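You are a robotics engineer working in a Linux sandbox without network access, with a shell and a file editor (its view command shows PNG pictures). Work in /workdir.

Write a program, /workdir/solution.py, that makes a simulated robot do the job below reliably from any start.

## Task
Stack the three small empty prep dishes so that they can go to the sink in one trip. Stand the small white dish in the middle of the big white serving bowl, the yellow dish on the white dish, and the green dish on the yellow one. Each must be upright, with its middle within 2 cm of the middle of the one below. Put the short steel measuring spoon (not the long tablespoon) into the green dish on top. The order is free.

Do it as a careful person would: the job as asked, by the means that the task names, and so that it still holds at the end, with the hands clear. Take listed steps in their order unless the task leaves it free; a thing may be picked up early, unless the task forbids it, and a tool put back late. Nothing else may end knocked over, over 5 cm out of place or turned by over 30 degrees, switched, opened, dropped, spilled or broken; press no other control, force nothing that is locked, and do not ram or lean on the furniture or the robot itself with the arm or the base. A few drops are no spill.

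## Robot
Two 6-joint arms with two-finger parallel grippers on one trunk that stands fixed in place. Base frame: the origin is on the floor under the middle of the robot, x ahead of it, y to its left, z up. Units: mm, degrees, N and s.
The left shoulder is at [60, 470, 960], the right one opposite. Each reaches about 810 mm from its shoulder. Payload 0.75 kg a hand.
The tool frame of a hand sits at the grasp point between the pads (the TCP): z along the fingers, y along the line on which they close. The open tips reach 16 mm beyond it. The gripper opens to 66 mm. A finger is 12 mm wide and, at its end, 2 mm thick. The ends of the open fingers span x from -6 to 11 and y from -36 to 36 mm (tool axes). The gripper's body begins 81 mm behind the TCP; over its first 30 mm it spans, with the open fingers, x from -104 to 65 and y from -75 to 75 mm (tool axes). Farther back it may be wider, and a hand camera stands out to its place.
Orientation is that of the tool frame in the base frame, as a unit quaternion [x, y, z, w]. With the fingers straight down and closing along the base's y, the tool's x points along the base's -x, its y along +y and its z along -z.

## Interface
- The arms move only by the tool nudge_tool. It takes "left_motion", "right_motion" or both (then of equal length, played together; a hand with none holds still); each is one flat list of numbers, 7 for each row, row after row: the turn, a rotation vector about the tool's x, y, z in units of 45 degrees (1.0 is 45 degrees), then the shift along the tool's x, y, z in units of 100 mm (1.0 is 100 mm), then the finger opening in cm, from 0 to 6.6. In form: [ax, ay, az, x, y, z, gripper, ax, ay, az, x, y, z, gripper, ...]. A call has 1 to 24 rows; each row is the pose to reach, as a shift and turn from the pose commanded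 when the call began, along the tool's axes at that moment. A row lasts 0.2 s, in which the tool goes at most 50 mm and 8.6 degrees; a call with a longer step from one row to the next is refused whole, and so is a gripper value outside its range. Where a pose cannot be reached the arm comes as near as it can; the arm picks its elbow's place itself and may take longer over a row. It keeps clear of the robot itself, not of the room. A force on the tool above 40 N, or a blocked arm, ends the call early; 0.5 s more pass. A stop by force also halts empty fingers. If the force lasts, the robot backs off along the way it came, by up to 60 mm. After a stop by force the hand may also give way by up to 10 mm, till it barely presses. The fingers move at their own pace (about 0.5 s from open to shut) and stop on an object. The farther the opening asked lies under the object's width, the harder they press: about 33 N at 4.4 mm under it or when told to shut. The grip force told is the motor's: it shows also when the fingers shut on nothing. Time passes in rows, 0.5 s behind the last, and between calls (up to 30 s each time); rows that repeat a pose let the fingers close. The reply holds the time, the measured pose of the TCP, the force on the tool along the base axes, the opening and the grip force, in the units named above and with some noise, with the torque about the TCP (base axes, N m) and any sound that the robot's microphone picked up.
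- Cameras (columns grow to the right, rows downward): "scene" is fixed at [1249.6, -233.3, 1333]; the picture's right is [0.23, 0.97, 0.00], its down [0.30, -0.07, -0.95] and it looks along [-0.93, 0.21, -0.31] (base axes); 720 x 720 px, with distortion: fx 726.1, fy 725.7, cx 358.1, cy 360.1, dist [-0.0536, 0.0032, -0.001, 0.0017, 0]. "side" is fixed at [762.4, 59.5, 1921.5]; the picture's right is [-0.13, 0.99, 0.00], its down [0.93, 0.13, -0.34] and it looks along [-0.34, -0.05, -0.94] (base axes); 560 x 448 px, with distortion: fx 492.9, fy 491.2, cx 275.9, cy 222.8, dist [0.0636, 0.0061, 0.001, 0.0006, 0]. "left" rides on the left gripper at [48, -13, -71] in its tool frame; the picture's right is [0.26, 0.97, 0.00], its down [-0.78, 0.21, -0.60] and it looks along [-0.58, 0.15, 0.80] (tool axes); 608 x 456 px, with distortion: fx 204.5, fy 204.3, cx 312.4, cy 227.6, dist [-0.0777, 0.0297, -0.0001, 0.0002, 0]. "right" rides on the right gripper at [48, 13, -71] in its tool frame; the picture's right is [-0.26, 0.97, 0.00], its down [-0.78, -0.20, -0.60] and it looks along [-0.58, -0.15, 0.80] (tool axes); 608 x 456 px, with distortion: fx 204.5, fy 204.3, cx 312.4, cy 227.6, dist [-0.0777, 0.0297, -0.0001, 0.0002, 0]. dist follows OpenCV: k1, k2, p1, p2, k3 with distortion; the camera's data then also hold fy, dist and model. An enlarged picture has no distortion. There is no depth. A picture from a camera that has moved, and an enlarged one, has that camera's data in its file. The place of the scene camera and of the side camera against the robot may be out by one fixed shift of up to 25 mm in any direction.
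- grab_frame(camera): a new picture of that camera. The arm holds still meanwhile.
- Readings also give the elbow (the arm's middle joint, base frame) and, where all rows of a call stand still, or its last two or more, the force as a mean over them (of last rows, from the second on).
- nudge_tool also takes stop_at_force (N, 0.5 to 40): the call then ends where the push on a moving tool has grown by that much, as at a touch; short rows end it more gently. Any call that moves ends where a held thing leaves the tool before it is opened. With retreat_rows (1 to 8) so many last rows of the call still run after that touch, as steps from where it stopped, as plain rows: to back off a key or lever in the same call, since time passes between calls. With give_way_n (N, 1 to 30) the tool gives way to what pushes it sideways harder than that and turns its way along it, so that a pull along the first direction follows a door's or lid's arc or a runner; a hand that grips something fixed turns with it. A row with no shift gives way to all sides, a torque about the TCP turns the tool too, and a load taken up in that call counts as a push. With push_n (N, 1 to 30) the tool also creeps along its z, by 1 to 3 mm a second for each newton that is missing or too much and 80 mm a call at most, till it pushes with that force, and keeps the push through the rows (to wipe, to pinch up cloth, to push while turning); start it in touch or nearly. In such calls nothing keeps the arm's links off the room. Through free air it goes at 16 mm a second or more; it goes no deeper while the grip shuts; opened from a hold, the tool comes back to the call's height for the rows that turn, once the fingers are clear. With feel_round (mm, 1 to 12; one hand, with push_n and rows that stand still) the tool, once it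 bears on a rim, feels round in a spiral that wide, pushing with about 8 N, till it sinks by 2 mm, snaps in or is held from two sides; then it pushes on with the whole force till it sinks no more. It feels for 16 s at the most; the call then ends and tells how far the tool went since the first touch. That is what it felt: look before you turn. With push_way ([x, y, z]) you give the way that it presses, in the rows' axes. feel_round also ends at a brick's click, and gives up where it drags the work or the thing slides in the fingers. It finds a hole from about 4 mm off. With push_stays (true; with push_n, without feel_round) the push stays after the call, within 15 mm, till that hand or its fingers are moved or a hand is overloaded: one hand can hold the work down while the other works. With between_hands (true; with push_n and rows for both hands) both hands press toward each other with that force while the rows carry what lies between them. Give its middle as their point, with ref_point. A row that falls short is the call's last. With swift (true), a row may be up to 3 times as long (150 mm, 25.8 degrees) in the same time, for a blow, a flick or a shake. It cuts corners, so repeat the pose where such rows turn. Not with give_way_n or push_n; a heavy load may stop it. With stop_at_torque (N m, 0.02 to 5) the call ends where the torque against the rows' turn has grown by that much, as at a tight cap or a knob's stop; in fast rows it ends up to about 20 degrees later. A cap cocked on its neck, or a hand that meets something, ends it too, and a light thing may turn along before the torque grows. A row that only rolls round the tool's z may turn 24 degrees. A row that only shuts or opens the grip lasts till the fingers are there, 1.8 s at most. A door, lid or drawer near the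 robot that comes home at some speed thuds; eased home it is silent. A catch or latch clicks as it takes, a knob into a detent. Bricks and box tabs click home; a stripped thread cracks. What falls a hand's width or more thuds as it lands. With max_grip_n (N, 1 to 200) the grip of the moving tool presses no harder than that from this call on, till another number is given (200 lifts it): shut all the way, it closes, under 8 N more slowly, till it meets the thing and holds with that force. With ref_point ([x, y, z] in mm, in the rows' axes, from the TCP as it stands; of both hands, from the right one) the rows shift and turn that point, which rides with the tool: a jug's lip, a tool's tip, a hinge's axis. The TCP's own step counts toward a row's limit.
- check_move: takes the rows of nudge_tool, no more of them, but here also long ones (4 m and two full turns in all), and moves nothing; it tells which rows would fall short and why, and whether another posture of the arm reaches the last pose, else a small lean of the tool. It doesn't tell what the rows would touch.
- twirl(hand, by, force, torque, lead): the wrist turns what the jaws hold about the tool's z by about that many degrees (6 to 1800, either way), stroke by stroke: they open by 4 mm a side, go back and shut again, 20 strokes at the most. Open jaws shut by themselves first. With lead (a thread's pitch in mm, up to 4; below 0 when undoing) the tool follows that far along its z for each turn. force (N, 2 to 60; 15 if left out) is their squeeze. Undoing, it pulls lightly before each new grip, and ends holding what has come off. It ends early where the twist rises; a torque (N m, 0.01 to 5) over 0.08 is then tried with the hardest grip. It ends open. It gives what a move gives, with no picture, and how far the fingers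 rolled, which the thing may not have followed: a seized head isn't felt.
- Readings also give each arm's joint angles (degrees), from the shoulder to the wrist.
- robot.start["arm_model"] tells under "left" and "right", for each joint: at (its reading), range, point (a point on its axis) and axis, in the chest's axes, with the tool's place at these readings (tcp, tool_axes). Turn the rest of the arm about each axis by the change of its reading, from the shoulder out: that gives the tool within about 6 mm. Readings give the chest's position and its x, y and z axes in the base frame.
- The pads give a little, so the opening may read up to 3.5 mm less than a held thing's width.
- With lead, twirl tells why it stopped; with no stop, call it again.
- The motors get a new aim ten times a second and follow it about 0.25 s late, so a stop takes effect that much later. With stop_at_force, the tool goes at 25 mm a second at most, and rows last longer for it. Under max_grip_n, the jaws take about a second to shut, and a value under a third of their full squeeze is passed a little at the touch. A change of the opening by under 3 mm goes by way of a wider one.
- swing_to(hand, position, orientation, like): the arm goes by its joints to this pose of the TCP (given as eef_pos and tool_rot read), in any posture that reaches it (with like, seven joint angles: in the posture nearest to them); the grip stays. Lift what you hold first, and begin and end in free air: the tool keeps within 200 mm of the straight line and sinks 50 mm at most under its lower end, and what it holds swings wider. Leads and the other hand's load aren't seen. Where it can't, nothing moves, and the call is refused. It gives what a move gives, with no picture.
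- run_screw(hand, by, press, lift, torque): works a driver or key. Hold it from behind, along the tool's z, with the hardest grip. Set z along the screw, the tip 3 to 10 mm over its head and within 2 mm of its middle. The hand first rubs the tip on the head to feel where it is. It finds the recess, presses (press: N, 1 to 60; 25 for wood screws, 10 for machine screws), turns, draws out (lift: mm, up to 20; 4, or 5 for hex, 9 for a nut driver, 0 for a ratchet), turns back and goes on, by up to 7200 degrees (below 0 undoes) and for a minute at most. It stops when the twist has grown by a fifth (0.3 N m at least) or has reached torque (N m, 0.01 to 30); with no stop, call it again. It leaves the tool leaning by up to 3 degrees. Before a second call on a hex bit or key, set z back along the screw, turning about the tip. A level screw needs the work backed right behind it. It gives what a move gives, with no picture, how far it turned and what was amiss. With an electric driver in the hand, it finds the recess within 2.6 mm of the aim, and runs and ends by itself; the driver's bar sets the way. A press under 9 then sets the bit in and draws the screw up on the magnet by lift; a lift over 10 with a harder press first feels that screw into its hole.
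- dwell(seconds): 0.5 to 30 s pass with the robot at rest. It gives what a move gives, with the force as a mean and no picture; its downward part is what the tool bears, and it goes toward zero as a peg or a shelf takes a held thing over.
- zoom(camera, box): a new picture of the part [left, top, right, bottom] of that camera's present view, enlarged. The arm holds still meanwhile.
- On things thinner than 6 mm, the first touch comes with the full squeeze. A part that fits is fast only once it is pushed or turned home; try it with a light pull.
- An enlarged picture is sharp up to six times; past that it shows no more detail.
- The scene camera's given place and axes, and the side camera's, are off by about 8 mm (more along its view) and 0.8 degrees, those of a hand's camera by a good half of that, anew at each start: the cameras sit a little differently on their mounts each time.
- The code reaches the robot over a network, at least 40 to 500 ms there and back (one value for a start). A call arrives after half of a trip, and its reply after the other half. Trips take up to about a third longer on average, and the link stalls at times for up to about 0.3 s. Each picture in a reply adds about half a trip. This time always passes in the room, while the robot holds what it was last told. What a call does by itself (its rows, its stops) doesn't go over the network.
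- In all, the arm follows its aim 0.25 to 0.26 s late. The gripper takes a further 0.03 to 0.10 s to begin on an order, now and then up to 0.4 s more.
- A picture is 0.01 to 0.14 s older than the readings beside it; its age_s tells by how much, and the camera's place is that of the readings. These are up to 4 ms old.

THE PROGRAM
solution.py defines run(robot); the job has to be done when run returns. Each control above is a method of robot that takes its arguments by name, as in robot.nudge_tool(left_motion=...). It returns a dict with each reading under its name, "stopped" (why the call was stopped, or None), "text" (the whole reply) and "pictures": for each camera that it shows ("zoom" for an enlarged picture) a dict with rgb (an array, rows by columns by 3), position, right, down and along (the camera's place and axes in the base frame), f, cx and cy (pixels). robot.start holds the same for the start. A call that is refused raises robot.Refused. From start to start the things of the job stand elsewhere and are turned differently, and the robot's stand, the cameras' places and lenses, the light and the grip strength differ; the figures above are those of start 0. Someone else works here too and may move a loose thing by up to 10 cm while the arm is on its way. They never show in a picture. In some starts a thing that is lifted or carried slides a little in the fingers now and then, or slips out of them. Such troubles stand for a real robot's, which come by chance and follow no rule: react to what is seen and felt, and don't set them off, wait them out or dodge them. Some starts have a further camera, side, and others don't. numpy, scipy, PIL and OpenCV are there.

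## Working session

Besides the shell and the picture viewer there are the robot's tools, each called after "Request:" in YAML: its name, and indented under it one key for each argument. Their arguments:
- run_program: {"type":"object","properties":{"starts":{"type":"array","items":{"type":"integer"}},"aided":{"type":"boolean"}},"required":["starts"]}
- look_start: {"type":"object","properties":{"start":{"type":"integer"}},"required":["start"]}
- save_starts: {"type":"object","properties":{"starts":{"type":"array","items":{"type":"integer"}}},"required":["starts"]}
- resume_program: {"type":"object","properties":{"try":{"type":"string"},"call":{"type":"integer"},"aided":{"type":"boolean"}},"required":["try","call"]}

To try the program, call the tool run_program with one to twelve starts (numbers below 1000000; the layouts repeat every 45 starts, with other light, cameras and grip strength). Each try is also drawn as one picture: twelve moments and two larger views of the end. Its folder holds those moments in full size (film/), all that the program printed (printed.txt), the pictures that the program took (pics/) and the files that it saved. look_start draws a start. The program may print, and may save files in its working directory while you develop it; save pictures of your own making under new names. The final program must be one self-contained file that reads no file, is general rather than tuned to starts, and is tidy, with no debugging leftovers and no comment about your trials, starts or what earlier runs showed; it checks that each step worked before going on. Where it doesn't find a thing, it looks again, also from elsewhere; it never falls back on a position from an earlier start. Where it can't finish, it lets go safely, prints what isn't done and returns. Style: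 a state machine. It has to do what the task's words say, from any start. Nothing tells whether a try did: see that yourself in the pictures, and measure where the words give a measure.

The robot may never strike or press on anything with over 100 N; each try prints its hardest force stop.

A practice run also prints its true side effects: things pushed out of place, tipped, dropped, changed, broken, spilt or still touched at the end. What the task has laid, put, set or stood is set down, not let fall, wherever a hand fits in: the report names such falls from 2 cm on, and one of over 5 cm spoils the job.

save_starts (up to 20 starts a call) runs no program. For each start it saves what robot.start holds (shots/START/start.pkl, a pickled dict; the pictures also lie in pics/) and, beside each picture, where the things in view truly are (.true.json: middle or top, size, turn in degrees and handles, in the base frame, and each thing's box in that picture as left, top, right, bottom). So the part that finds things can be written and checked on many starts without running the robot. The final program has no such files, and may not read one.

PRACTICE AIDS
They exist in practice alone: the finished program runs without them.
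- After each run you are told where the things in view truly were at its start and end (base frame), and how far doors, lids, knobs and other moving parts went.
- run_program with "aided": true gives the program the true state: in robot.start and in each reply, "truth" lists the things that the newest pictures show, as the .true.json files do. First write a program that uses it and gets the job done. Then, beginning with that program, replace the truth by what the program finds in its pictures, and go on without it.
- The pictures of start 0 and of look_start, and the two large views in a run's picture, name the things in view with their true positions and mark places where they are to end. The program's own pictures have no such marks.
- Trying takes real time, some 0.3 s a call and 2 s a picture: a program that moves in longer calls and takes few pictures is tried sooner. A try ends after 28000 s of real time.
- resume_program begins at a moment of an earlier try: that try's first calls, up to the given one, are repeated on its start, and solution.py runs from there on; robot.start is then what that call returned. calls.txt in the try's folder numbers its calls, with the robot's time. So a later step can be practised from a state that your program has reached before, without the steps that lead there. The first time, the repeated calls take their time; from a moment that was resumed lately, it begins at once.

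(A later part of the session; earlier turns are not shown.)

```bash
cd /workdir; cat src/f_job.py
```

```text
# --------------------------------------------------------------------------------------------- job

# Places of the left hand, mirrored for the right: position, bearing and tilt.
LOOKOUTS = (([290, 290, 1250], -15, 15), ([380, 170, 1200], -35, 25), ([330, 430, 1250], 5, 20), ([250, 220, 1230], -40, 0))
SEARCH_ROUND = [(hand, lookout) for lookout in LOOKOUTS for hand in ("right", "left")]
PARKING = ([270, 440, 1240], 0, 10)
POOR_FIT, GOOD_FIT, SURE_FIT = 0.3, 0.45, 0.78
SPOON_FIT = (300, 550), (0.33, 0.45)  # by distance, the score from which an enlarged view shows the spoon
FAINT_SPOON, STEEL_GLINT = 0.25, 0.055
MAX_PICKS, MAX_STEPS = 7, 160


class State(Enum):
    SURVEY = auto()
    INSPECT = auto()
    LOCATE = auto()
    PLAN = auto()
    PULL_BOWL = auto()
    APPROACH = auto()
    GRASP = auto()
    CARRY = auto()
    SET_DOWN = auto()
    RECOVER = auto()
    FINISH = auto()


def tool_pose(position, heading, tilt):
    return shift(np.array(position, float)) @ turn(UP, heading) @ turn(LEFT, 180 - tilt)


def around(pose, radius):
    return tuple((middle - radius, middle + radius) for middle in place(pose)[:2])


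class Job:
    """The state machine. Each state is the method of its name and returns the next state."""

    def __init__(self, robot):
        self.robot = robot
        self.arms = {hand: Arm(robot, hand) for hand in HANDS}
        self.arm = self.arms["right"]
        self.mounts, self.tints = {}, {}  # per camera: how far it sits off, how it shows the counter
        self.things, self.clutter = {}, Clutter()
        self.planner = Planner(self.arms, self.things, self.clutter)
        self.stack = {}  # for each thing that has been put in its place, its offset from the bowl
        self.name = None  # the thing in work
        self.origin = None  # where it was picked up
        self.grip = None  # the tool's pose in that thing's frame
        self.pinch = None  # the opening of the fingers when it was lifted
        self.stopover = None  # where it is to be set down on the counter, if it cannot go straight to the stack
        self.berth = None  # the pose in which it is to be let go, from its support's place
        self.pull = None  # the shift that is to bring the bowl nearer
        self.window = None  # a view past the held thing, and the tool's pose at that time
        self.searches = {name: cycle(SEARCH_ROUND) for name in RESTING_LEVEL}
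        self.refuted = []  # poses that looked like the spoon only from afar
        self.front = np.inf  # the least x at which a thing has been seen to stand on the counter
        self.holding = self.bowl_pulled = self.bowl_rechecked = False
        self.picks = dict.fromkeys(ORDER, 0)

    def run(self):
        state = State.SURVEY
        for _ in range(MAX_STEPS):
            try:
                state = getattr(self, state.name.lower())()
            except (Stopped, self.robot.Refused) as trouble:
                print(f"{state.name}: {trouble}")
                self.holding &= "left the tool" not in str(trouble)
                state = State.RECOVER
            if state is State.FINISH:
                break
        self.finish()

    # ---- seeing

    def look(self, camera=None, box=None):
        """A new view; a hand's camera is set right by where it shows the fingertips."""
        camera = camera or self.arm.hand
        reply = self.robot.zoom(camera=camera, box=box) if box else self.robot.grab_frame(camera=camera)
        picture = reply["pictures"]["zoom" if box else camera]
        view = View(picture)
        if camera in HANDS:
            arm = self.arms[camera]
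            best = self.mounts.get(camera, Sighting(np.eye(4), 0, 0))
            if not box and arm.opening > WIDE_OPEN - 2 and best.quality < 0.9:
                tips = fingertips(view, arm.reading, arm.opening)
                if tips.quality > max(best.quality, 0.6):
                    best = self.mounts[camera] = Sighting(relative(tips.pose, arm.reading), tips.quality, tips.score)
            view = View(picture, arm.pose @ best.pose @ np.linalg.inv(arm.reading), arm)
            view.cover_fingers(arm.pose, arm.opening)
        if camera not in self.tints:
            self.tints[camera] = counter_colour(view)
        view.counter = self.tints[camera]
        return view

    def enlarge(self, view, point, radius):
        """A new, enlarged view of what lies within so many mm of a point."""
        return self.look(view.arm.hand, view.frame(point + ring(radius, 0, range(0, 360, 30))))

    def beside_dishes(self, view, sought="spoon"):
        """The view without the parts that the bowl and the dishes take up, except for the one sought."""
        view = copy(view)
        view.depth = view.depth.copy()
        for name, pose in self.things.items():
            if name not in (sought, "spoon"):
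                view.cover(apply(pose, 1.08 * shape_points(name)), wholly=True)
        return view

    def sight(self, view, name):
        """Search a view for the bowl or a dish; a dish that has been handled may have tipped over."""
        seen = search(view, name, RESTING_LEVEL[name], 10 if view.arm else 20)
        if self.picks.get(name) and not (seen and seen.quality > SURE_FIT):
            tipped = search_tipped(self.beside_dishes(view, name) if name == "white" else view, name, self.things["bowl"])
            seen = max(filter(None, (seen, tipped)), key=lambda seen: seen.score, default=None)
        return seen

    def find(self, view, name):
        """Search a view for a thing on the counter and note its pose; what may be the spoon is seen enlarged."""
        if name != "spoon":
            seen = self.sight(view, name)
            return seen and self.note(view, name, seen)

        def credit(seen):
            return seen.score - 0.1 * sum(apart(seen.pose, pose) < 50 for pose in self.refuted)

        guesses = sorted(SpoonFinder(self.beside_dishes(view)).search(WORK_AREA), key=credit, reverse=True)
        guesses, tried = [seen.pose for seen in guesses if credit(seen) > FAINT_SPOON], []
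        for guess in guesses + ([self.things[name]] if name in self.things else []):
            if len(tried) < 3 and all(apart(guess, pose) > 60 for pose in tried):
                tried.append(guess)
                finder = SpoonFinder(self.beside_dishes(self.enlarge(view, place(guess), 125)))
                seen = max([finder.track(guess), *finder.search(around(guess, 130))], key=credit)
                if credit(seen) > np.interp(norm(place(seen.pose) - view.eye), *SPOON_FIT):
                    return self.note(view, name, seen)
        return None

    def measure(self, view, name, millimetres=10.0, degrees=4.0):
        """Measure a thing afresh near where it is known to be."""
        if name == "spoon":
            seen = SpoonFinder(view).track(self.things[name])
            return self.note(view, name, seen) if seen.score > FAINT_SPOON else None
        seen = track(view, name, self.things[name], millimetres, degrees)
        return self.note(view, name, seen) if seen.quality > GOOD_FIT else None

    def refind(self, view, name, millimetres):
        """Measure a dish or the bowl where it was; unless it surely is there, search the whole view too."""
        seen = track(view, name, self.things[name], millimetres)
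        if seen.quality < SURE_FIT:
            seen = max(filter(None, (seen, self.sight(view, name))), key=lambda seen: seen.quality)
        return self.note(view, name, seen) if seen.quality > GOOD_FIT else None

    def measure_support(self, view, millimetres):
        """Measure the top of the stack and the bowl as one; False if they are in view but do not fit."""
        support, bowl = SUPPORT[self.name], place(self.things["bowl"])
        top = place(self.things[support])
        seen = track(view, support, shift(top), millimetres, 1.5, None if support == "bowl" else bowl - top)
        if seen.quality > GOOD_FIT:
            self.put("bowl", shift(place(seen.pose) + bowl - top))
        return seen.doubt is None or seen.quality > POOR_FIT

    def note(self, view, name, seen):
        """Take in a sighting. What stands on the counter is upright, and so tells how the arm misreads its pose."""
        if name != "spoon" and lean(seen.pose) < 10:
            in_bowl = name != "bowl" and "bowl" in self.things and apart(seen.pose, self.things["bowl"]) < 100
            if view.arm and not in_bowl and abs(seen.pose[2, 3] - RESTING_LEVEL[name]) < 25:
                change = view.arm.calibrate(seen, RESTING_LEVEL[name])
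                view.camera, seen.pose = change @ view.camera, change @ seen.pose
                self.front = min(self.front, seen.pose[0, 3])
            seen.pose = moved(seen.pose, np.r_[0, 0, 0, righting(seen.pose)])
        self.put(name, seen.pose)
        return seen

    def put(self, name, pose):
        self.things[name] = pose
        if name == "bowl":
            self.things.update({stacked: shift(place(pose) + offset) for stacked, offset in self.stack.items()})

    def forget(self, name):
        pose = self.things.pop(name)
        self.refuted += [pose] * (name == "spoon")

    def seek(self, name):
        """Look for a thing from one place after another, going on from where the last search ended."""
        for hand, lookout in islice(self.searches[name], len(SEARCH_ROUND)):
            self.use(hand)
            self.go_to(lookout)
            if self.find(self.look(), name) or (name != "spoon" and self.find(self.look("scene"), name)):
                return True
        print(f"The {name} is not to be seen.")
        return False

    # ---- moving

    def headroom(self, tool):
        """How far the tool must rise from this pose to pass over everything, with what it holds."""
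        points = [BODY[self.arm.hand], FINGERS]
        if self.holding:
            points.append(apply(np.linalg.inv(self.grip), shape_points(self.name)))
        if self.holding and self.spoon_turned():
            points.append(FINGERTIP - 90 * tool[2:3, :3])
        tops = [pose[2, 3] + 40 * (name == "spoon") for name, pose in self.things.items() if name != self.name or not self.holding]
        return max(tops + [COUNTER + BOWL_HEIGHT]) + 20 - apply(tool, np.vstack(points))[:, 2].min()

    def above(self, tool, at_least=0.0):
        return self.arm.raised(tool, max(self.headroom(tool), at_least))

    def rise(self):
        height = self.headroom(self.arm.pose)
        if height > 3:
            self.arm.line(*self.arm.raised(self.arm.pose, np.linspace(0, height + 3, 5)[1:]))

    def travel(self, goal, jaws=None):
        self.rise()
        self.arm.jaws = self.arm.jaws if jaws is None else jaws
        self.arm.swing(goal)

    def go_to(self, station):
        (x, y, z), heading, tilt = station
        side = SIDE[self.arm.hand]
        self.travel(self.arm.within_reach(tool_pose([x, y * side, z], heading * side, tilt)), WIDE_OPEN)

    def go_to_vantage(self, pose, height, aside=0.0):
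        """Point the open fingers at a thing from so high above it, as steeply as the arm can."""
        for tilt in range(15, 61, 3):
            tool = tool_pose(place(pose), bearing(place(pose) - self.arm.shoulder) + aside, tilt)
            tool = tool @ shift(-UP * height / np.cos(np.radians(tilt)))
            if norm(self.arm.wrist(tool)) < STRETCH - 25:
                break
        self.travel(self.above(tool), WIDE_OPEN)

    def outlooks(self, over):
        """Poses near this one, the best first, from which the held thing does not hide the bowl."""
        view, tool = self.window
        steps = np.mgrid[-160:161:40, -160:161:40, 0:61:60].reshape(3, -1).T
        turned = shift(place(over) + steps)[:, None] @ turn(UP, [0, -25, 25]) @ shift(-place(over)) @ over
        poses = self.arm.within_reach(turned.reshape(-1, 4, 4), TAUT)
        rim = apply(self.things["bowl"], ring(BOWL_RADIUS, 0, range(0, 360, 10)))
        shown = view.sees(apply(tool @ np.linalg.inv(poses), rim)).mean(1)
        detour = norm(place(poses) - place(over)) / 500 + norm(poses[:, :3, 1] - over[:3, 1]) / 5
        return poses[np.argsort(detour - np.minimum(shown, 0.65) + posture_cost(self.arm, poses) / 10)]

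    def use(self, hand):
        """Work with this hand from now on, the other one out of its way."""
        if hand != self.arm.hand:
            self.go_to(PARKING)
            self.arm = self.arms[hand]

    def hand_for(self, pose):
        """The nearer hand, or the one at work if it is not much farther."""
        return min(HANDS, key=lambda hand: norm(place(pose) - SHOULDER[hand]) - 90 * (hand == self.arm.hand))

    def touch_counter(self, tool):
        """Lower the fingertips step by step till the counter holds them back, and take back the step that presses."""
        arm = self.arm
        arm.line(arm.raised(tool, 24.0), arm.raised(tool, 8.0), pace=8)
        while (height := arm.pose[2, 3] - tool[2, 3]) > -9:
            before = arm.command
            arm.line(shift(-5 * UP) @ arm.pose, pace=2.5, touching=True)
            if arm.pose[2, 3] - tool[2, 3] > height - 2:
                arm.send([before] * 2)
                break

    def grips_something(self):
        """Whether a wall is between the fingers; the spoon's handle may be too thin to tell."""
        return self.name == "spoon" or 1.8 < self.arm.opening < 16

    def spoon_turned(self):
        """Whether the spoon has rolled over in the fingers, after which its head may hang anywhere."""
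        return self.name == "spoon" and abs(self.arm.opening - self.pinch) > 2.5

    def let_go(self):
        """Open and withdraw: from a dish upward, from the spoon backward, lest a finger under it lift it."""
        self.holding = False
        self.arm.grip(APPROACH_OPENING if self.name != "spoon" else 22.0)
        pose = self.arm.pose
        self.arm.line(pose @ shift(-30 * UP) if self.name == "spoon" else self.arm.raised(pose, 30.0), pace=10)
        self.rise()

    # ---- planning

    def goals(self):
        """The poses in which the thing in work may be let go next."""
        if self.stopover is not None:
            return landings(self.name, self.stopover)
        return berths(self.name, self.things)

    def choose_berth(self):
        """Choose how to let the held thing go; if it cannot be stacked as it is held, it goes back where it was."""
        tool, _ = self.planner.cheapest(self.arm, self.name, self.grip, *self.goals(), limit=np.inf)
        self.berth = tool @ np.linalg.inv(self.grip)
        if self.stopover is not None:
            return tool
        if self.arm.reaches(tool) and not self.spoon_turned():
            self.berth = shift(-place(self.things[SUPPORT[self.name]])) @ self.berth
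            return tool
        self.stopover = self.origin
        return self.choose_berth()

    def plan_pull(self):
        """A way to slide the bowl that eases the rest of the job by much: cost, hand, grip, pose."""
        rest = [name for name in ORDER if name not in self.stack]
< truncated lines 301-304 >
... turn(UP, np.arange(130, 231, 25))[:, :3, 0] if best[0] > 3 else ():
            pull = shift(BOWL_PULL * way)
            after = {name: pose if name in rest else pull @ pose for name, pose in self.things.items()}
            onward = Planner(self.arms, after, self.clutter).forecast(rest)
            onward += 4 * squeeze(clearance(apply(after["bowl"], BOWL_POINTS), loose), 4, 20)
            for arm, grip in product(self.arms.values(), BOWL_GRIPS):
                costs = 4 * (1 - facings[:, :3, 0] @ way) + posture_cost(arm, pull @ facings @ grip)
                tool, cost = self.planner.cheapest(arm, "bowl", grip, facings, costs)
                if onward + cost / 4 < best[0]:
                    best, self.pull = (onward + cost / 4, arm.hand, grip, tool), place(pull)
        return best

    def plan_stopover(self):
        """A free spot on the counter that one grip reaches and another goes on from."""
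        name, best, goals = self.name, (UNFIT, None, None, None), self.goals()
        spots = self.clutter.free_spots(80 if name == "spoon" else 60) * FLAT + RESTING_LEVEL[name] * UP
        others = [(pose, 200 if other == "bowl" else 125) for other, pose in self.things.items() if other != name]
        spots = spots[np.all([spots[:, 0] > self.front] + [norm((spots - place(pose)) * FLAT) > room for pose, room in others], 0)]
        for _ in range(16):
            if not len(spots):
                break
            spot = spots[np.max([norm(spots - SHOULDER[hand]) for hand in HANDS], 0).argmin()]
            spots = spots[norm(spots - spot) > 60]
            for heading in range(0, 360, 60) if name == "spoon" else [0]:
                resting = shift(spot) @ turn(UP, heading)
                onward = self.planner.transfer(name, resting, goals)[0]
                if onward < best[0]:
                    cost, *plan = self.planner.transfer(name, self.things[name], stances(name, resting))
                    if onward + cost < best[0]:
                        best, self.stopover = (onward + cost, *plan), resting
        return best

    # ---- states

    def survey(self):
        """Look over the counter with each hand, and with the fixed camera for what they miss."""
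        best = {}
        for hand in ("right", "left"):
            self.use(hand)
            self.go_to(LOOKOUTS[0])
            view = self.look()
            for name in ("bowl",) + DISHES:
                seen = self.find(view, name)
                if seen and seen.score > best.get(name, (0, None))[0]:
                    best[name] = seen.score, seen.pose
            if "spoon" not in self.things:
                self.find(view, "spoon")
            self.clutter.add(self.beside_dishes(view))
        self.things.update({name: pose for name, (_, pose) in best.items()})
        missing = [name for name in ("bowl",) + DISHES if name not in best]
        view = missing and self.look("scene")
        for name in missing:
            self.find(view, name)
        return State.INSPECT

    def inspect(self):
        """Look into the bowl, check what was put there last, and choose what is next."""
        if "bowl" not in self.things and not self.seek("bowl"):
            return State.FINISH
        self.use(self.hand_for(self.things["bowl"]))
        for aside in (0, 30, -30):
            self.go_to_vantage(self.things["bowl"], 190, aside)
            view = self.look()
            if not self.refind(view, "bowl", 15):
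                del self.things["bowl"]
                return State.INSPECT
            self.clutter.add(self.beside_dishes(view))
            if self.confirm_top(view):
                self.name = next((name for name in ORDER if name not in self.stack), None)
                return State.LOCATE if self.name else State.FINISH
        del self.things[self.stack.popitem()[0]]
        return State.INSPECT

    def confirm_top(self, view):
        """See whether the topmost thing of the stack is there; a dish that stands badly is struck off."""
        dishes = [name for name in self.stack if name != "spoon"]
        if not dishes:
            return True
        name = dishes[-1]
        if not self.measure(view, name, 8, 5):
            return False
        middle = place(self.things[name])
        off = middle - place(self.things[SUPPORT[name]]) - SEAT[SUPPORT[name]] * UP
        # Distance is what a picture tells least well, and the height of the seat is known.
        slide = (view.eye - middle) * off[2] / (middle[2] - view.eye[2])
        if abs(off[2]) > 14 or lean(self.things[name]) > 9 or norm(off + slide) > 16.5:
            self.stack.pop("spoon", None)
            del self.stack[name]
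            return True
        self.stack[name] = middle + slide - place(self.things["bowl"])
        self.put("bowl", self.things["bowl"])
        if name == "green" and self.picks["spoon"] and glint(self.enlarge(view, middle, 90), self.things[name]) > STEEL_GLINT:
            self.stack["spoon"] = self.stack[name]
            return True
        return "spoon" not in self.stack

    def locate(self):
        """Take a close look at the thing to be fetched."""
        name = self.name
        if name not in self.things and not self.seek(name):
            return State.FINISH
        self.use(self.hand_for(self.things[name]))
        for aside in (0, 35):
            self.go_to_vantage(self.things[name], 170, aside)
            view = self.look()
            found = self.find(view, name) if name == "spoon" else self.refind(view, name, 15)
            self.clutter.add(self.beside_dishes(view))
            if found:
                return State.PLAN
        self.forget(name)
        return State.LOCATE

    def plan(self):
        """Draw the bowl nearer if need be; else choose hand and grip, straight to the stack or by a stopover."""
        self.stopover = None
        if not self.bowl_pulled:
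            _, hand, self.grip, pick = self.plan_pull()
            if hand:
                self.use(hand)
                self.things["bowl"] = pick @ np.linalg.inv(self.grip)
                return State.PULL_BOWL
        _, hand, self.grip, pick = self.planner.transfer(self.name, self.things[self.name], self.goals())
        if hand is None:
            _, hand, self.grip, pick = self.plan_stopover()
        if hand is None:
            print(f"No way is free to bring the {self.name} to its place.")
            self.picks[self.name] += 2
            del self.things[self.name]
            return State.INSPECT if self.picks[self.name] < MAX_PICKS else State.FINISH
        self.use(hand)
        self.things[self.name] = pick @ np.linalg.inv(self.grip)
        return State.APPROACH

    def pull_bowl(self):
        """Pinch the bowl's rim and slide it a little toward the robot, measuring it after each tug."""
        arm, planned = self.arm, self.things["bowl"]
        self.travel(self.above(planned @ self.grip, 60), 40.0)
        for height in (HOVER, 0.0):
            if not self.measure(self.look(), "bowl", 10, 2) or apart(planned, self.things["bowl"]) > 25:
                return State.INSPECT
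            arm.settle(arm.raised(self.things["bowl"] @ self.grip, height))
        self.measure(self.look(), "bowl", 6, 2)
        goal = place(self.things["bowl"]) + self.pull
        arm.grip(0.0)
        if arm.opening > 1.8:
            self.bowl_pulled = True
            for _ in range(4):
                self.measure(self.look(), "bowl", 8, 2)
                start, rest = arm.pose, (goal - place(self.things["bowl"])) * FLAT
                if norm(rest) < 3:
                    break
                arm.follow(arm.straight(start, shift(rest) @ start, 4.0), touching=True)
                self.put("bowl", shift((place(arm.pose) - place(start)) * FLAT) @ self.things["bowl"])
        self.let_go()
        return State.INSPECT

    def approach(self):
        """Come down on the thing, measuring it anew on the way, till the fingers straddle it."""
        arm, name = self.arm, self.name
        planned = self.things[name]
        self.travel(self.above(backed_off(arm, planned @ self.grip, planned[:3, 2], HOVER)), APPROACH_OPENING)
        for height in (HOVER + 35, HOVER) if name == "spoon" else (HOVER + 35, HOVER, 0.0):
            overlook = shift(AHEAD * 24 * (name == "spoon"))
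            tool = self.things[name] @ overlook @ self.grip
            if height:
                arm.settle(backed_off(arm, tool, self.things[name][:3, 2], height), 4.0)
            elif not arm.descend(tool):
                self.planner.shunned.append(place(tool))
                return State.LOCATE
            before = self.things[name]
            if not self.measure(self.look(), name, 8) and height <= HOVER:
                return State.LOCATE
            if apart(planned, self.things[name]) > 25 or (height == 0 and apart(before, self.things[name]) > 9):
                return State.LOCATE
        if name == "spoon":
            self.touch_counter(self.things[name] @ self.grip)
        return State.GRASP

    def grasp(self):
        """Shut the fingers, lift, and check that the thing came along."""
        name, arm = self.name, self.arm
        self.picks[name] += 1
        if self.picks[name] > MAX_PICKS:
            print(f"The {name} cannot be held.")
            return State.FINISH
        self.origin, self.bowl_rechecked = self.things[name], False
        arm.grip(0.0)
        self.holding, self.pinch = self.grips_something(), arm.opening
        if self.holding:
            way_out = shift(clear_of_bowl(name, self.origin, self.things["bowl"]))
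            arm.line(*way_out @ arm.raised(arm.pose, np.array([6.0, 25.0])), pace=7)
            if name == "spoon" and arm.opening < 4 and not self.spoon_turned():
                self.holding = self.see_spoon_on_edge()
        if self.holding and self.feel_and_see(self.look()):
            return State.CARRY
        self.let_go()
        return State.LOCATE

    def see_spoon_on_edge(self):
        """Nearly shut fingers have either missed the spoon or turned it on edge, which swings its head aside."""
        self.arm.line(self.arm.raised(self.arm.pose, 40.0), pace=10)
        finder = SpoonFinder(self.look())
        if finder.track(self.origin).score > FAINT_SPOON + 0.05:
            return False
        self.grip = relative(finder.on_edge(self.arm.pose @ np.linalg.inv(self.grip)), self.arm.pose)
        return True

    def feel_and_see(self, view):
        """Check that the thing is still held, and measure how."""
        if not self.grips_something():
            return False
        if self.name != "spoon":
            seen = track_held(view, self.name, self.arm.pose @ np.linalg.inv(self.grip), self.arm.pose)
            if seen.quality > GOOD_FIT:
                self.grip = relative(seen.pose, self.arm.pose)
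        self.things[self.name] = self.arm.pose @ np.linalg.inv(self.grip)
        for part in shape_parts(self.name):
            view.cover(apply(self.things[self.name], part))
        self.window = view, self.arm.pose
        return True

    def carry(self):
        """Bring the thing near its place and see that the bowl is still there; else it goes back where it was."""
        tool = self.choose_berth()
        if self.stopover is not None:
            self.travel(self.above(tool, HOVER))
            return State.SET_DOWN
        before, outlooks = self.things["bowl"], self.outlooks(self.above(tool, 70))
        for _ in range(3):
            self.travel(outlooks[0])
            outlooks = outlooks[norm(place(outlooks) - place(outlooks[0])) > 60]
            view = self.look()
            if not self.feel_and_see(view):
                return State.RECOVER
            if self.refind(view, "bowl", 12):
                return State.CARRY if apart(before, self.things["bowl"]) > 20 else State.SET_DOWN
        self.stopover = self.origin
        return State.CARRY

    def set_down(self):
        """Lower the thing onto its support in ever shorter steps, measuring both on the way, and let go."""
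        arm, name = self.arm, self.name
        self.choose_berth()
        support = SUPPORT[name] if self.stopover is None else None

        def goal(height):
            """The spoon's head comes straight down into a dish; on the counter it trails."""
            berth = shift(place(self.things[support])) @ self.berth if support else self.berth
            if name != "spoon":
                return arm.raised(berth @ self.grip, height)
            forward = unit(berth[:3, 0] * FLAT) * (-4 * (height > 20) if support else height / 2)
            return shift(forward + height * UP) @ berth @ self.grip

        def lower(height, **manner):
            """Never upward, for a shoulder that turns round ends far off."""
            arm.line(goal(min(height, arm.pose[2, 3] - goal(0.0)[2, 3] - 3)), **manner)

        self.travel(self.above(goal(0.0), 70.0 if name == "spoon" else 60.0))
        for doubt, height in ((8, 45.0 if name == "spoon" else 28.0), (3, 28.0 if name == "spoon" else 15.0)):
            view = self.look()
            if not self.feel_and_see(view):
                return State.RECOVER
            if support and not self.measure_support(view, doubt) and not self.bowl_rechecked:
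                self.bowl_rechecked = True
                return State.CARRY
            if support and (self.spoon_turned() or not arm.reaches(goal(0.0))):
                return State.CARRY
            lower(height, pace=10)
        lower(7.0, pace=5)
        arm.line(goal(0.0 if name == "spoon" else -2.0), pace=3, touching=True)
        self.things[name] = goal(0.0) @ np.linalg.inv(self.grip)
        if support:
            self.stack[name] = place(self.things[name]) - place(self.things["bowl"])
        self.let_go()
        return State.INSPECT

    def recover(self):
        """After a stop or a lost hold: go on with what is still held, else let go and look again."""
        self.arm.relax()
        if self.holding and self.feel_and_see(self.look()):
            return State.CARRY
        self.let_go()
        for name, pose in self.things.items():
            if name not in self.stack:
                self.things[name] = shift(place(pose) * FLAT + RESTING_LEVEL[name] * UP) @ turn(UP, bearing(pose[:3, 0]))
        return State.INSPECT

    def finish(self):
        """Put down what is still held, take the hands away and tell how things stand."""
        with suppress(Stopped, self.robot.Refused):
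            if self.holding:
                self.stopover = self.origin
                self.carry()
                self.set_down()
        for _ in range(3):
            with suppress(Stopped, self.robot.Refused):
                self.go_to(PARKING)
                break
        missing = [name for name in ORDER if name not in self.stack]
        print("Not in place: " + ", ".join(missing) if missing else "The dishes are stacked and the spoon is in the green one.")


def run(robot):
    Job(robot).run()
```

```bash
cd /workdir; sed -n 296,308p src/f_job.py; cat src/a_geometry.py src/b_arm.py
```

```text
        return self.choose_berth()

    def plan_pull(self):
        """A way to slide the bowl that eases the rest of the job by much: cost, hand, grip, pose."""
        rest = [name for name in ORDER if name not in self.stack]
        best = (self.planner.forecast(rest) - (15 if self.stack else 5), None, None, None)
        loose = {name: pose for name, pose in self.things.items() if name in rest}
        facings = shift(place(self.things["bowl"])) @ AROUND
        for way in turn(UP, np.arange(130, 231, 25))[:, :3, 0] if best[0] > 3 else ():
            pull = shift(BOWL_PULL * way)
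            after = {name: pose if name in rest else pull @ pose for name, pose in self.things.items()}
            onward = Planner(self.arms, after, self.clutter).forecast(rest)
            onward += 4 * squeeze(clearance(apply(after["bowl"], BOWL_POINTS), loose), 4, 20)
"""Stack the white, yellow and green dish in the serving bowl and put the measuring spoon on top.

Lengths are in mm and poses are 4 x 4 matrices in the base frame. The frame of a dish or of the bowl
sits in the middle of its rim with z up; that of the spoon sits under its middle, x toward its head.
"""
from contextlib import suppress
from copy import copy
from dataclasses import dataclass
from enum import Enum, auto
from itertools import cycle, islice, product

import cv2
import numpy as np
from scipy.spatial import cKDTree
from scipy.spatial.transform import Rotation

# ------------------------------------------------------------------------------------------ things

COUNTER = 910.0
DISHES = ("white", "yellow", "green")
ORDER = DISHES + ("spoon",)
SUPPORT = dict(zip(ORDER, ("bowl",) + DISHES))
DISH_HEIGHT, DISH_RADIUS, DISH_WALL, DISH_DEPTH = 46.0, 44.5, 42.0, 39.0
BOWL_HEIGHT, BOWL_RADIUS, BOWL_DEPTH = 100.0, 125.0, 92.0
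RESTING_LEVEL = {"bowl": COUNTER + BOWL_HEIGHT, "spoon": COUNTER, **dict.fromkeys(DISHES, COUNTER + DISH_HEIGHT)}
SEAT = {"bowl": DISH_HEIGHT - BOWL_DEPTH, **dict.fromkeys(DISHES, DISH_HEIGHT)}  # of a dish's rim over its support's
SPOON_HEAD, SPOON_HEAD_AXES = np.array([44.5, 0.0, 7.0]), np.array([18.0, 15.0, 6.0])  # middle and half axes
# The spoon's cross-sections are half ellipses: x, height of the top, half width, depth.
SPOON_SECTIONS = np.array([
    [-62, 1, 0.3, 1.5], [-60.5, 1.3, 2, 1.5], [-58, 2.5, 4.4, 1.5], [-48, 4.5, 5.5, 1.5], [-25, 11, 4, 1.5],
    [0, 17, 2.7, 1.5], [15, 14.5, 2.6, 1.5], [27, 8.7, 3.9, 1.5], [28.4, 9, 7.1, 2.4], [31, 9, 11, 3.9],
    [35, 9, 13.8, 5], [39.5, 9, 15.2, 5.7], [44.5, 9, 15.3, 6], [49.5, 9, 14.2, 5.8], [54, 9, 12.1, 5.2],
    [58, 9, 9.4, 4.2], [61, 9, 6.1, 2.8], [62.8, 9, 2.7, 1.2], [63.2, 9, 0.3, 0.3]])
# Radius and height of the middle of the wall.
BOWL_SECTION = np.array([[122.5, -3], [117.5, -25], [109.5, -45], [98, -62], [82, -77], [65, -89], [48, -95], [0, -95]])
DISH_SECTION = np.array([[42, -3], [40, -43], [0, -43]])

# ---------------------------------------------------------------------------------------- geometry

AHEAD, LEFT, UP = np.eye(3)
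FLAT = np.array([1.0, 1.0, 0.0])


def norm(v):
    return np.linalg.norm(v, axis=-1)


def unit(v):
    return v / np.maximum(norm(v), 1e-9)[..., None]


def shift(v):
    pose = np.tile(np.eye(4), np.shape(v)[:-1] + (1, 1))
    pose[..., :3, 3] = v
    return pose


def spin(vector):
    """The turn by a rotation vector in radians."""
    pose = shift(np.zeros(np.shape(vector)))
    pose[..., :3, :3] = Rotation.from_rotvec(vector).as_matrix()
    return pose


def turn(axis, degrees):
    return spin(np.multiply.outer(np.radians(degrees), axis))


def place(pose):
    return pose[..., :3, 3]


def apply(pose, points):
    return points @ np.swapaxes(pose[..., :3, :3], -1, -2) + pose[..., None, :3, 3]


def relative(base, pose):
    return np.linalg.inv(base) @ pose


def twist(start, end):
    """The shift and the rotation vector, in base axes, that lead from one pose to another."""
    return np.r_[place(end) - place(start), Rotation.from_matrix(end[:3, :3] @ start[:3, :3].T).as_rotvec()]


def moved(pose, step):
    """The pose shifted and turned about its own origin by a twist."""
    result = spin(step[..., 3:]) @ pose
    result[..., :3, 3] = place(pose) + step[..., :3]
    return result


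def lean(pose):
    """Degrees by which a thing is off upright."""
    return np.degrees(np.arccos(np.clip(pose[2, 2], -1, 1)))


def righting(pose):
    """The rotation vector that stands a thing upright."""
    return unit(np.cross(pose[:3, 2], UP)) * np.radians(lean(pose))


def apart(a, b):
    """Level distance of two poses."""
    return norm((place(a) - place(b)) * FLAT)


def along_handle(x):
    """Points on the middle line of the spoon's handle."""
    return np.stack([x, 0 * x, np.interp(x, *SPOON_SECTIONS.T[:2])], -1)


def bearing(v):
    return np.degrees(np.arctan2(v[..., 1], v[..., 0]))


# --------------------------------------------------------------------------------------------- arm

HANDS = ("left", "right")
SIDE = {"left": 1, "right": -1}
SHOULDER = {hand: np.array([60.0, 470.0 * SIDE[hand], 960.0]) for hand in HANDS}
UPPER_ARM, FOREARM, HAND_LENGTH = np.array([60.0, 0.0, 300.0]), 300.0, 199.7
FINGERTIP = np.array([3.5, 0.0, 16.0])
# From shoulder to wrist. Beyond TAUT, friction reads as a large force if shoulder and elbow turn against each other.
TAUT, STRETCH = 555.0, 594.0
JOINT_AXES = np.array([UP, LEFT, LEFT, UP, LEFT, UP])
JOINT_RANGE = np.radians([[-170, -98, 14, -168, 15, -172], [170, 67, 172, 168, 121, 172]])
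WIDE_OPEN = 66.0


def wrist_for(hand, pose):
    return place(pose) - HAND_LENGTH * pose[..., :3, 2] - SHOULDER[hand]


def joints_for(hand, pose):
    """Joint angles, elbow up, for one tool pose or many."""
    w = wrist_for(hand, pose)
    upper, kink = norm(UPPER_ARM), np.arctan2(UPPER_ARM[0], UPPER_ARM[2])
    bend = np.arccos(np.clip((norm(w) ** 2 - upper ** 2 - FOREARM ** 2) / (2 * upper * FOREARM), -1, 1))
    yaw = np.arctan2(w[..., 1], w[..., 0])
    pitch = np.arctan2(norm(w * FLAT), w[..., 2]) - np.arctan2(FOREARM * np.sin(bend), upper + FOREARM * np.cos(bend))
    m = turn(LEFT, -np.degrees(pitch + bend)) @ turn(UP, -np.degrees(yaw)) @ pose
    return np.stack([yaw, pitch - kink, bend + kink, np.arctan2(m[..., 1, 2], m[..., 0, 2]),
                     np.arccos(np.clip(m[..., 2, 2], -1, 1)), np.arctan2(m[..., 2, 1], -m[..., 2, 0])], -1)


def pose_for(hand, joints):
    """The tool pose at these joint angles, and its Jacobian."""
    pose, frames = shift(SHOULDER[hand]), []
    links = np.array([0 * UP, UPPER_ARM, FOREARM * UP, 0 * UP, 0 * UP, HAND_LENGTH * UP])
    for rotation, link in zip(spin(JOINT_AXES * joints[:, None]), shift(links)):
        frames.append(pose)
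        pose = pose @ rotation @ link
    axes = np.array([frame[:3, :3] @ axis for frame, axis in zip(frames, JOINT_AXES)])
    return pose, np.vstack([np.cross(axes, place(pose) - place(np.array(frames))).T, axes.T])


class Stopped(Exception):
    """The robot ended a move early."""


class Arm:
    """One arm, steered by its measured pose.

    Friction leaves each joint behind its command by some slack, to the side it came from. The command
    leads by that slack and by a steady offset; a Kalman filter learns both from where the moves end.
    The reading in turn is off the true pose by a twist, which is learnt from things that stand upright.
    """

    def __init__(self, robot, hand):
        self.robot, self.hand, self.shoulder = robot, hand, SHOULDER[hand]
        self.read(robot.start)
        self.command, self.jaws = self.reading, WIDE_OPEN
        slack = np.radians([0.12, 1.4, 0.55, 0.12, 0.25, 0.08])
        self.model = np.r_[np.zeros(6), slack]
        self.doubt = np.diag(np.r_[[6.0] * 3, [0.02] * 3, 0.3 * slack] ** 2)
        self.misreading, self.misgiving = np.zeros(6), np.diag([7, 0.05, 0.05]) ** 2

    def read(self, reply):
        self.reading = shift(np.array(reply[self.hand + "_eef_pos"], float))
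        self.reading[:3, :3] = Rotation.from_quat(reply[self.hand + "_tool_rot"]).as_matrix()
        self.opening = reply[self.hand + "_opening"]

    @property
    def pose(self):
        return moved(self.reading, self.misreading)

    def calibrate(self, seen, level):
        """Learn from a thing that is upright at this level; gives the change to all that the hand sees."""
        before = self.pose
        x, y, _ = place(seen.pose) - place(before)
        effect = np.array([[1, y, -x], [0, 1, 0], [0, 0, 1]])
        noise = 6 * seen.doubt[2:5, 2:5] + np.diag([2.5, 0.015, 0.015]) ** 2
        gain = self.misgiving @ effect.T @ np.linalg.inv(effect @ self.misgiving @ effect.T + noise)
        self.misreading[2:5] += gain @ np.r_[level - seen.pose[2, 3], righting(seen.pose)[:2]]
        self.misgiving -= gain @ effect @ self.misgiving
        return self.pose @ np.linalg.inv(before)

    # ---- reach

    def wrist(self, pose):
        return wrist_for(self.hand, moved(pose, -self.misreading))

    def joints(self, pose):
        return joints_for(self.hand, moved(pose, -self.misreading))

    def reaches(self, pose):
        """Whether the tool can come to within a few mm of this pose."""
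        return norm(self.wrist(pose)) < STRETCH + 5

    def within_reach(self, pose, stretch=STRETCH):
        """The pose, drawn level toward the shoulder till the arm is stretched no farther than this."""
        w = self.wrist(pose)
        excess = norm(w * FLAT) - np.sqrt(np.maximum(stretch ** 2 - w[..., 2] ** 2, 0))
        return shift(-unit(w * FLAT) * np.maximum(excess, 0)[..., None]) @ pose

    def raised(self, pose, height):
        """The pose lifted straight up; a taut arm lifts it in an arc round the shoulder."""
        return self.within_reach(shift(np.multiply.outer(height, UP)) @ pose, np.clip(norm(self.wrist(pose)), TAUT, STRETCH))

    # ---- steering

    def burden(self, pose):
        """How the slack of each joint grows with the arm's overhang."""
        return np.r_[1, max(norm((place(pose) - self.shoulder) * FLAT) / 600, 0.6), 1, 1, 1, 1]

    def send(self, poses):
        """Command these poses, one a row."""
        for first in range(0, len(poses), 24):
            rows = []
            for pose in poses[first:first + 24]:
                step = twist(np.eye(4), relative(self.command, pose))
                rows += [*np.degrees(step[3:]) / 45, *step[:3] / 100, self.jaws / 10]
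            reply = self.robot.nudge_tool(**{self.hand + "_motion": [float(value) for value in rows]})
            self.command = pose
            self.read(reply)
            if reply["stopped"] or "out of reach" in reply["text"]:
                self.command = self.reading
                self.doubt[:6, :6] += np.diag(np.r_[[8.0] * 3, [0.02] * 3] ** 2)
                raise Stopped(reply["stopped"] or "out of reach")

    def relax(self):
        """Command the pose that the arm has got to, so that it presses on nothing."""
        self.send([moved(self.command, twist(self.command, self.reading) * share) for share in np.linspace(0.2, 1, 5)])

    def follow(self, path, touching=False):
        """Lead the joints through these angles. A move that may end in touch teaches nothing."""
        start = last = joints_for(self.hand, self.reading)
        gap, jacobian = twist(self.reading, self.command), pose_for(self.hand, start)[1]
        slack = self.model[6:] * self.burden(self.reading)
        lead = np.clip(np.linalg.solve(jacobian, gap - self.model[:6]), -slack, slack)
        offset = twist(pose_for(self.hand, start + lead)[0], self.command)
        way, run, poses = np.zeros(6), np.zeros(6), [self.command]
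        for joints in np.clip(path, *JOINT_RANGE):
            step = np.where(np.abs(joints - last) > np.radians(0.08), joints - last, 0)
            pose, urge = pose_for(self.hand, joints)[0], np.sign(step)
            if norm(wrist_for(self.hand, pose)) > TAUT + 2 and not urge[1:3].all():
                urge[1:3] = urge[1:3].sum()
            run = np.where(urge * way < 0, 0, run) + np.abs(step)
            way, last = np.where(urge, urge, way), last + step
            lead = np.where(urge, way * self.model[6:] * self.burden(pose), lead)
            before = poses[-1]
            step = twist(before, moved(pose_for(self.hand, joints + lead)[0], offset))
            count = int(max(norm(step[:3]) / 45, np.degrees(norm(step[3:])) / 8)) + 1
            poses += [moved(before, step * (i + 1) / count) for i in range(count)]
        self.send(poses[1:] + poses[-1:])
        if not touching:
            went = joints_for(self.hand, self.reading) - start
            self.learn(way * ((run > np.radians(0.5)) | (way * went > np.radians(0.15))), np.abs(went[:5]).max())

    def learn(self, way, distance):
        """Update offset and slack; a joint with no clear way may stand anywhere in its slack."""
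        jacobian = pose_for(self.hand, joints_for(self.hand, self.reading))[1] * self.burden(self.reading)
        slack = self.model[6:]
        self.doubt += np.diag(np.r_[[0.5 + 12 * distance] * 3, [0.001 + 0.02 * distance] * 3,
                                    slack * (0.02 + 0.15 * distance)] ** 2)
        effect = np.hstack([np.eye(6), jacobian * way])
        noise = jacobian @ np.diag((slack * np.where(way, 0.12, 1.0)) ** 2) @ jacobian.T
        noise += np.diag(np.r_[[0.3] * 3, [0.001] * 3] ** 2)
        gain = self.doubt @ effect.T @ np.linalg.inv(effect @ self.doubt @ effect.T + noise)
        self.model += gain @ (twist(self.reading, self.command) - effect @ self.model)
        self.model[6:] = np.clip(self.model[6:], 0, np.radians(2.5))
        self.doubt -= gain @ effect @ self.doubt
        self.misgiving += min(distance, 0.5) * np.diag([4, 0.02, 0.02]) ** 2

    @staticmethod
    def paces(start, goal, pace):
        """The shares of the way that are done after each row, at so many mm a row."""
        step = twist(start, goal)
        return np.linspace(0, 1, int(max(norm(step[:3]), 5 * np.degrees(norm(step[3:]))) / pace) + 2)[1:]

    def straight(self, start, goal, pace):
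        return [self.joints(moved(start, twist(start, goal) * share)) for share in self.paces(start, goal, pace)]

    def leg(self, start, goal, pace):
        """Joint angles on a straight way; where the arm is taut, the one of shoulder and elbow that lifts goes first."""
        goal = self.within_reach(goal)
        if max(norm(self.wrist(start)), norm(self.wrist(goal))) < TAUT + 2:
            return self.straight(start, goal, pace)
        joints = self.joints(goal)
        joints[1:3] = np.minimum(joints, self.joints(start))[1:3]
        corner = shift(wrist_for(self.hand, pose_for(self.hand, joints)[0]) - self.wrist(goal)) @ goal
        return [self.joints(a) + (self.joints(b) - self.joints(a)) * share
                for a, b in ((start, corner), (corner, goal)) for share in self.paces(a, b, pace)]

    def line(self, *goals, pace=20.0, touching=False):
        self.follow(sum((self.leg(start, goal, pace) for start, goal in zip((self.pose,) + goals, goals)), []), touching)

    def settle(self, goal, tolerance=2.0, pace=12.0):
        for _ in range(3):
            if norm(place(goal) - place(self.pose)) > tolerance:
                self.line(goal, pace=pace)

    def descend(self, goal):
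        """Come down to a goal; False if the hand lands on something before it."""
        self.line(goal, pace=10, touching=True)
        if self.pose[2, 3] > goal[2, 3] + 7:
            self.relax()
            return False
        self.settle(goal, 2.5)
        return True

    def swing(self, goal):
        """Go by the joints, which never winds the wrist up, and never dip under the lower end."""
        first, last = self.within_reach(self.pose, TAUT), self.within_reach(goal, TAUT)
        start, end = self.joints(first), self.joints(last)
        count = int(np.degrees(np.abs(end - start) * [1.5, 1.5, 1, 1, 1, 0.7]).max() / 3.5) + 2
        floor, path = min(first[2, 3], last[2, 3]), []
        for share in (1 - np.cos(np.pi * np.arange(1, count + 1) / count)) / 2:
            joints = start + (end - start) * share
            pose = moved(pose_for(self.hand, joints)[0], self.misreading)
            if pose[2, 3] < floor - 2:
                joints = self.joints(self.raised(pose, floor - pose[2, 3]))
            path.append(joints)
        self.follow(self.leg(self.pose, first, 25.0) + path + self.leg(last, goal, 25.0))

    def grip(self, opening):
        self.jaws = opening
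        self.send([self.command] * 4)
```

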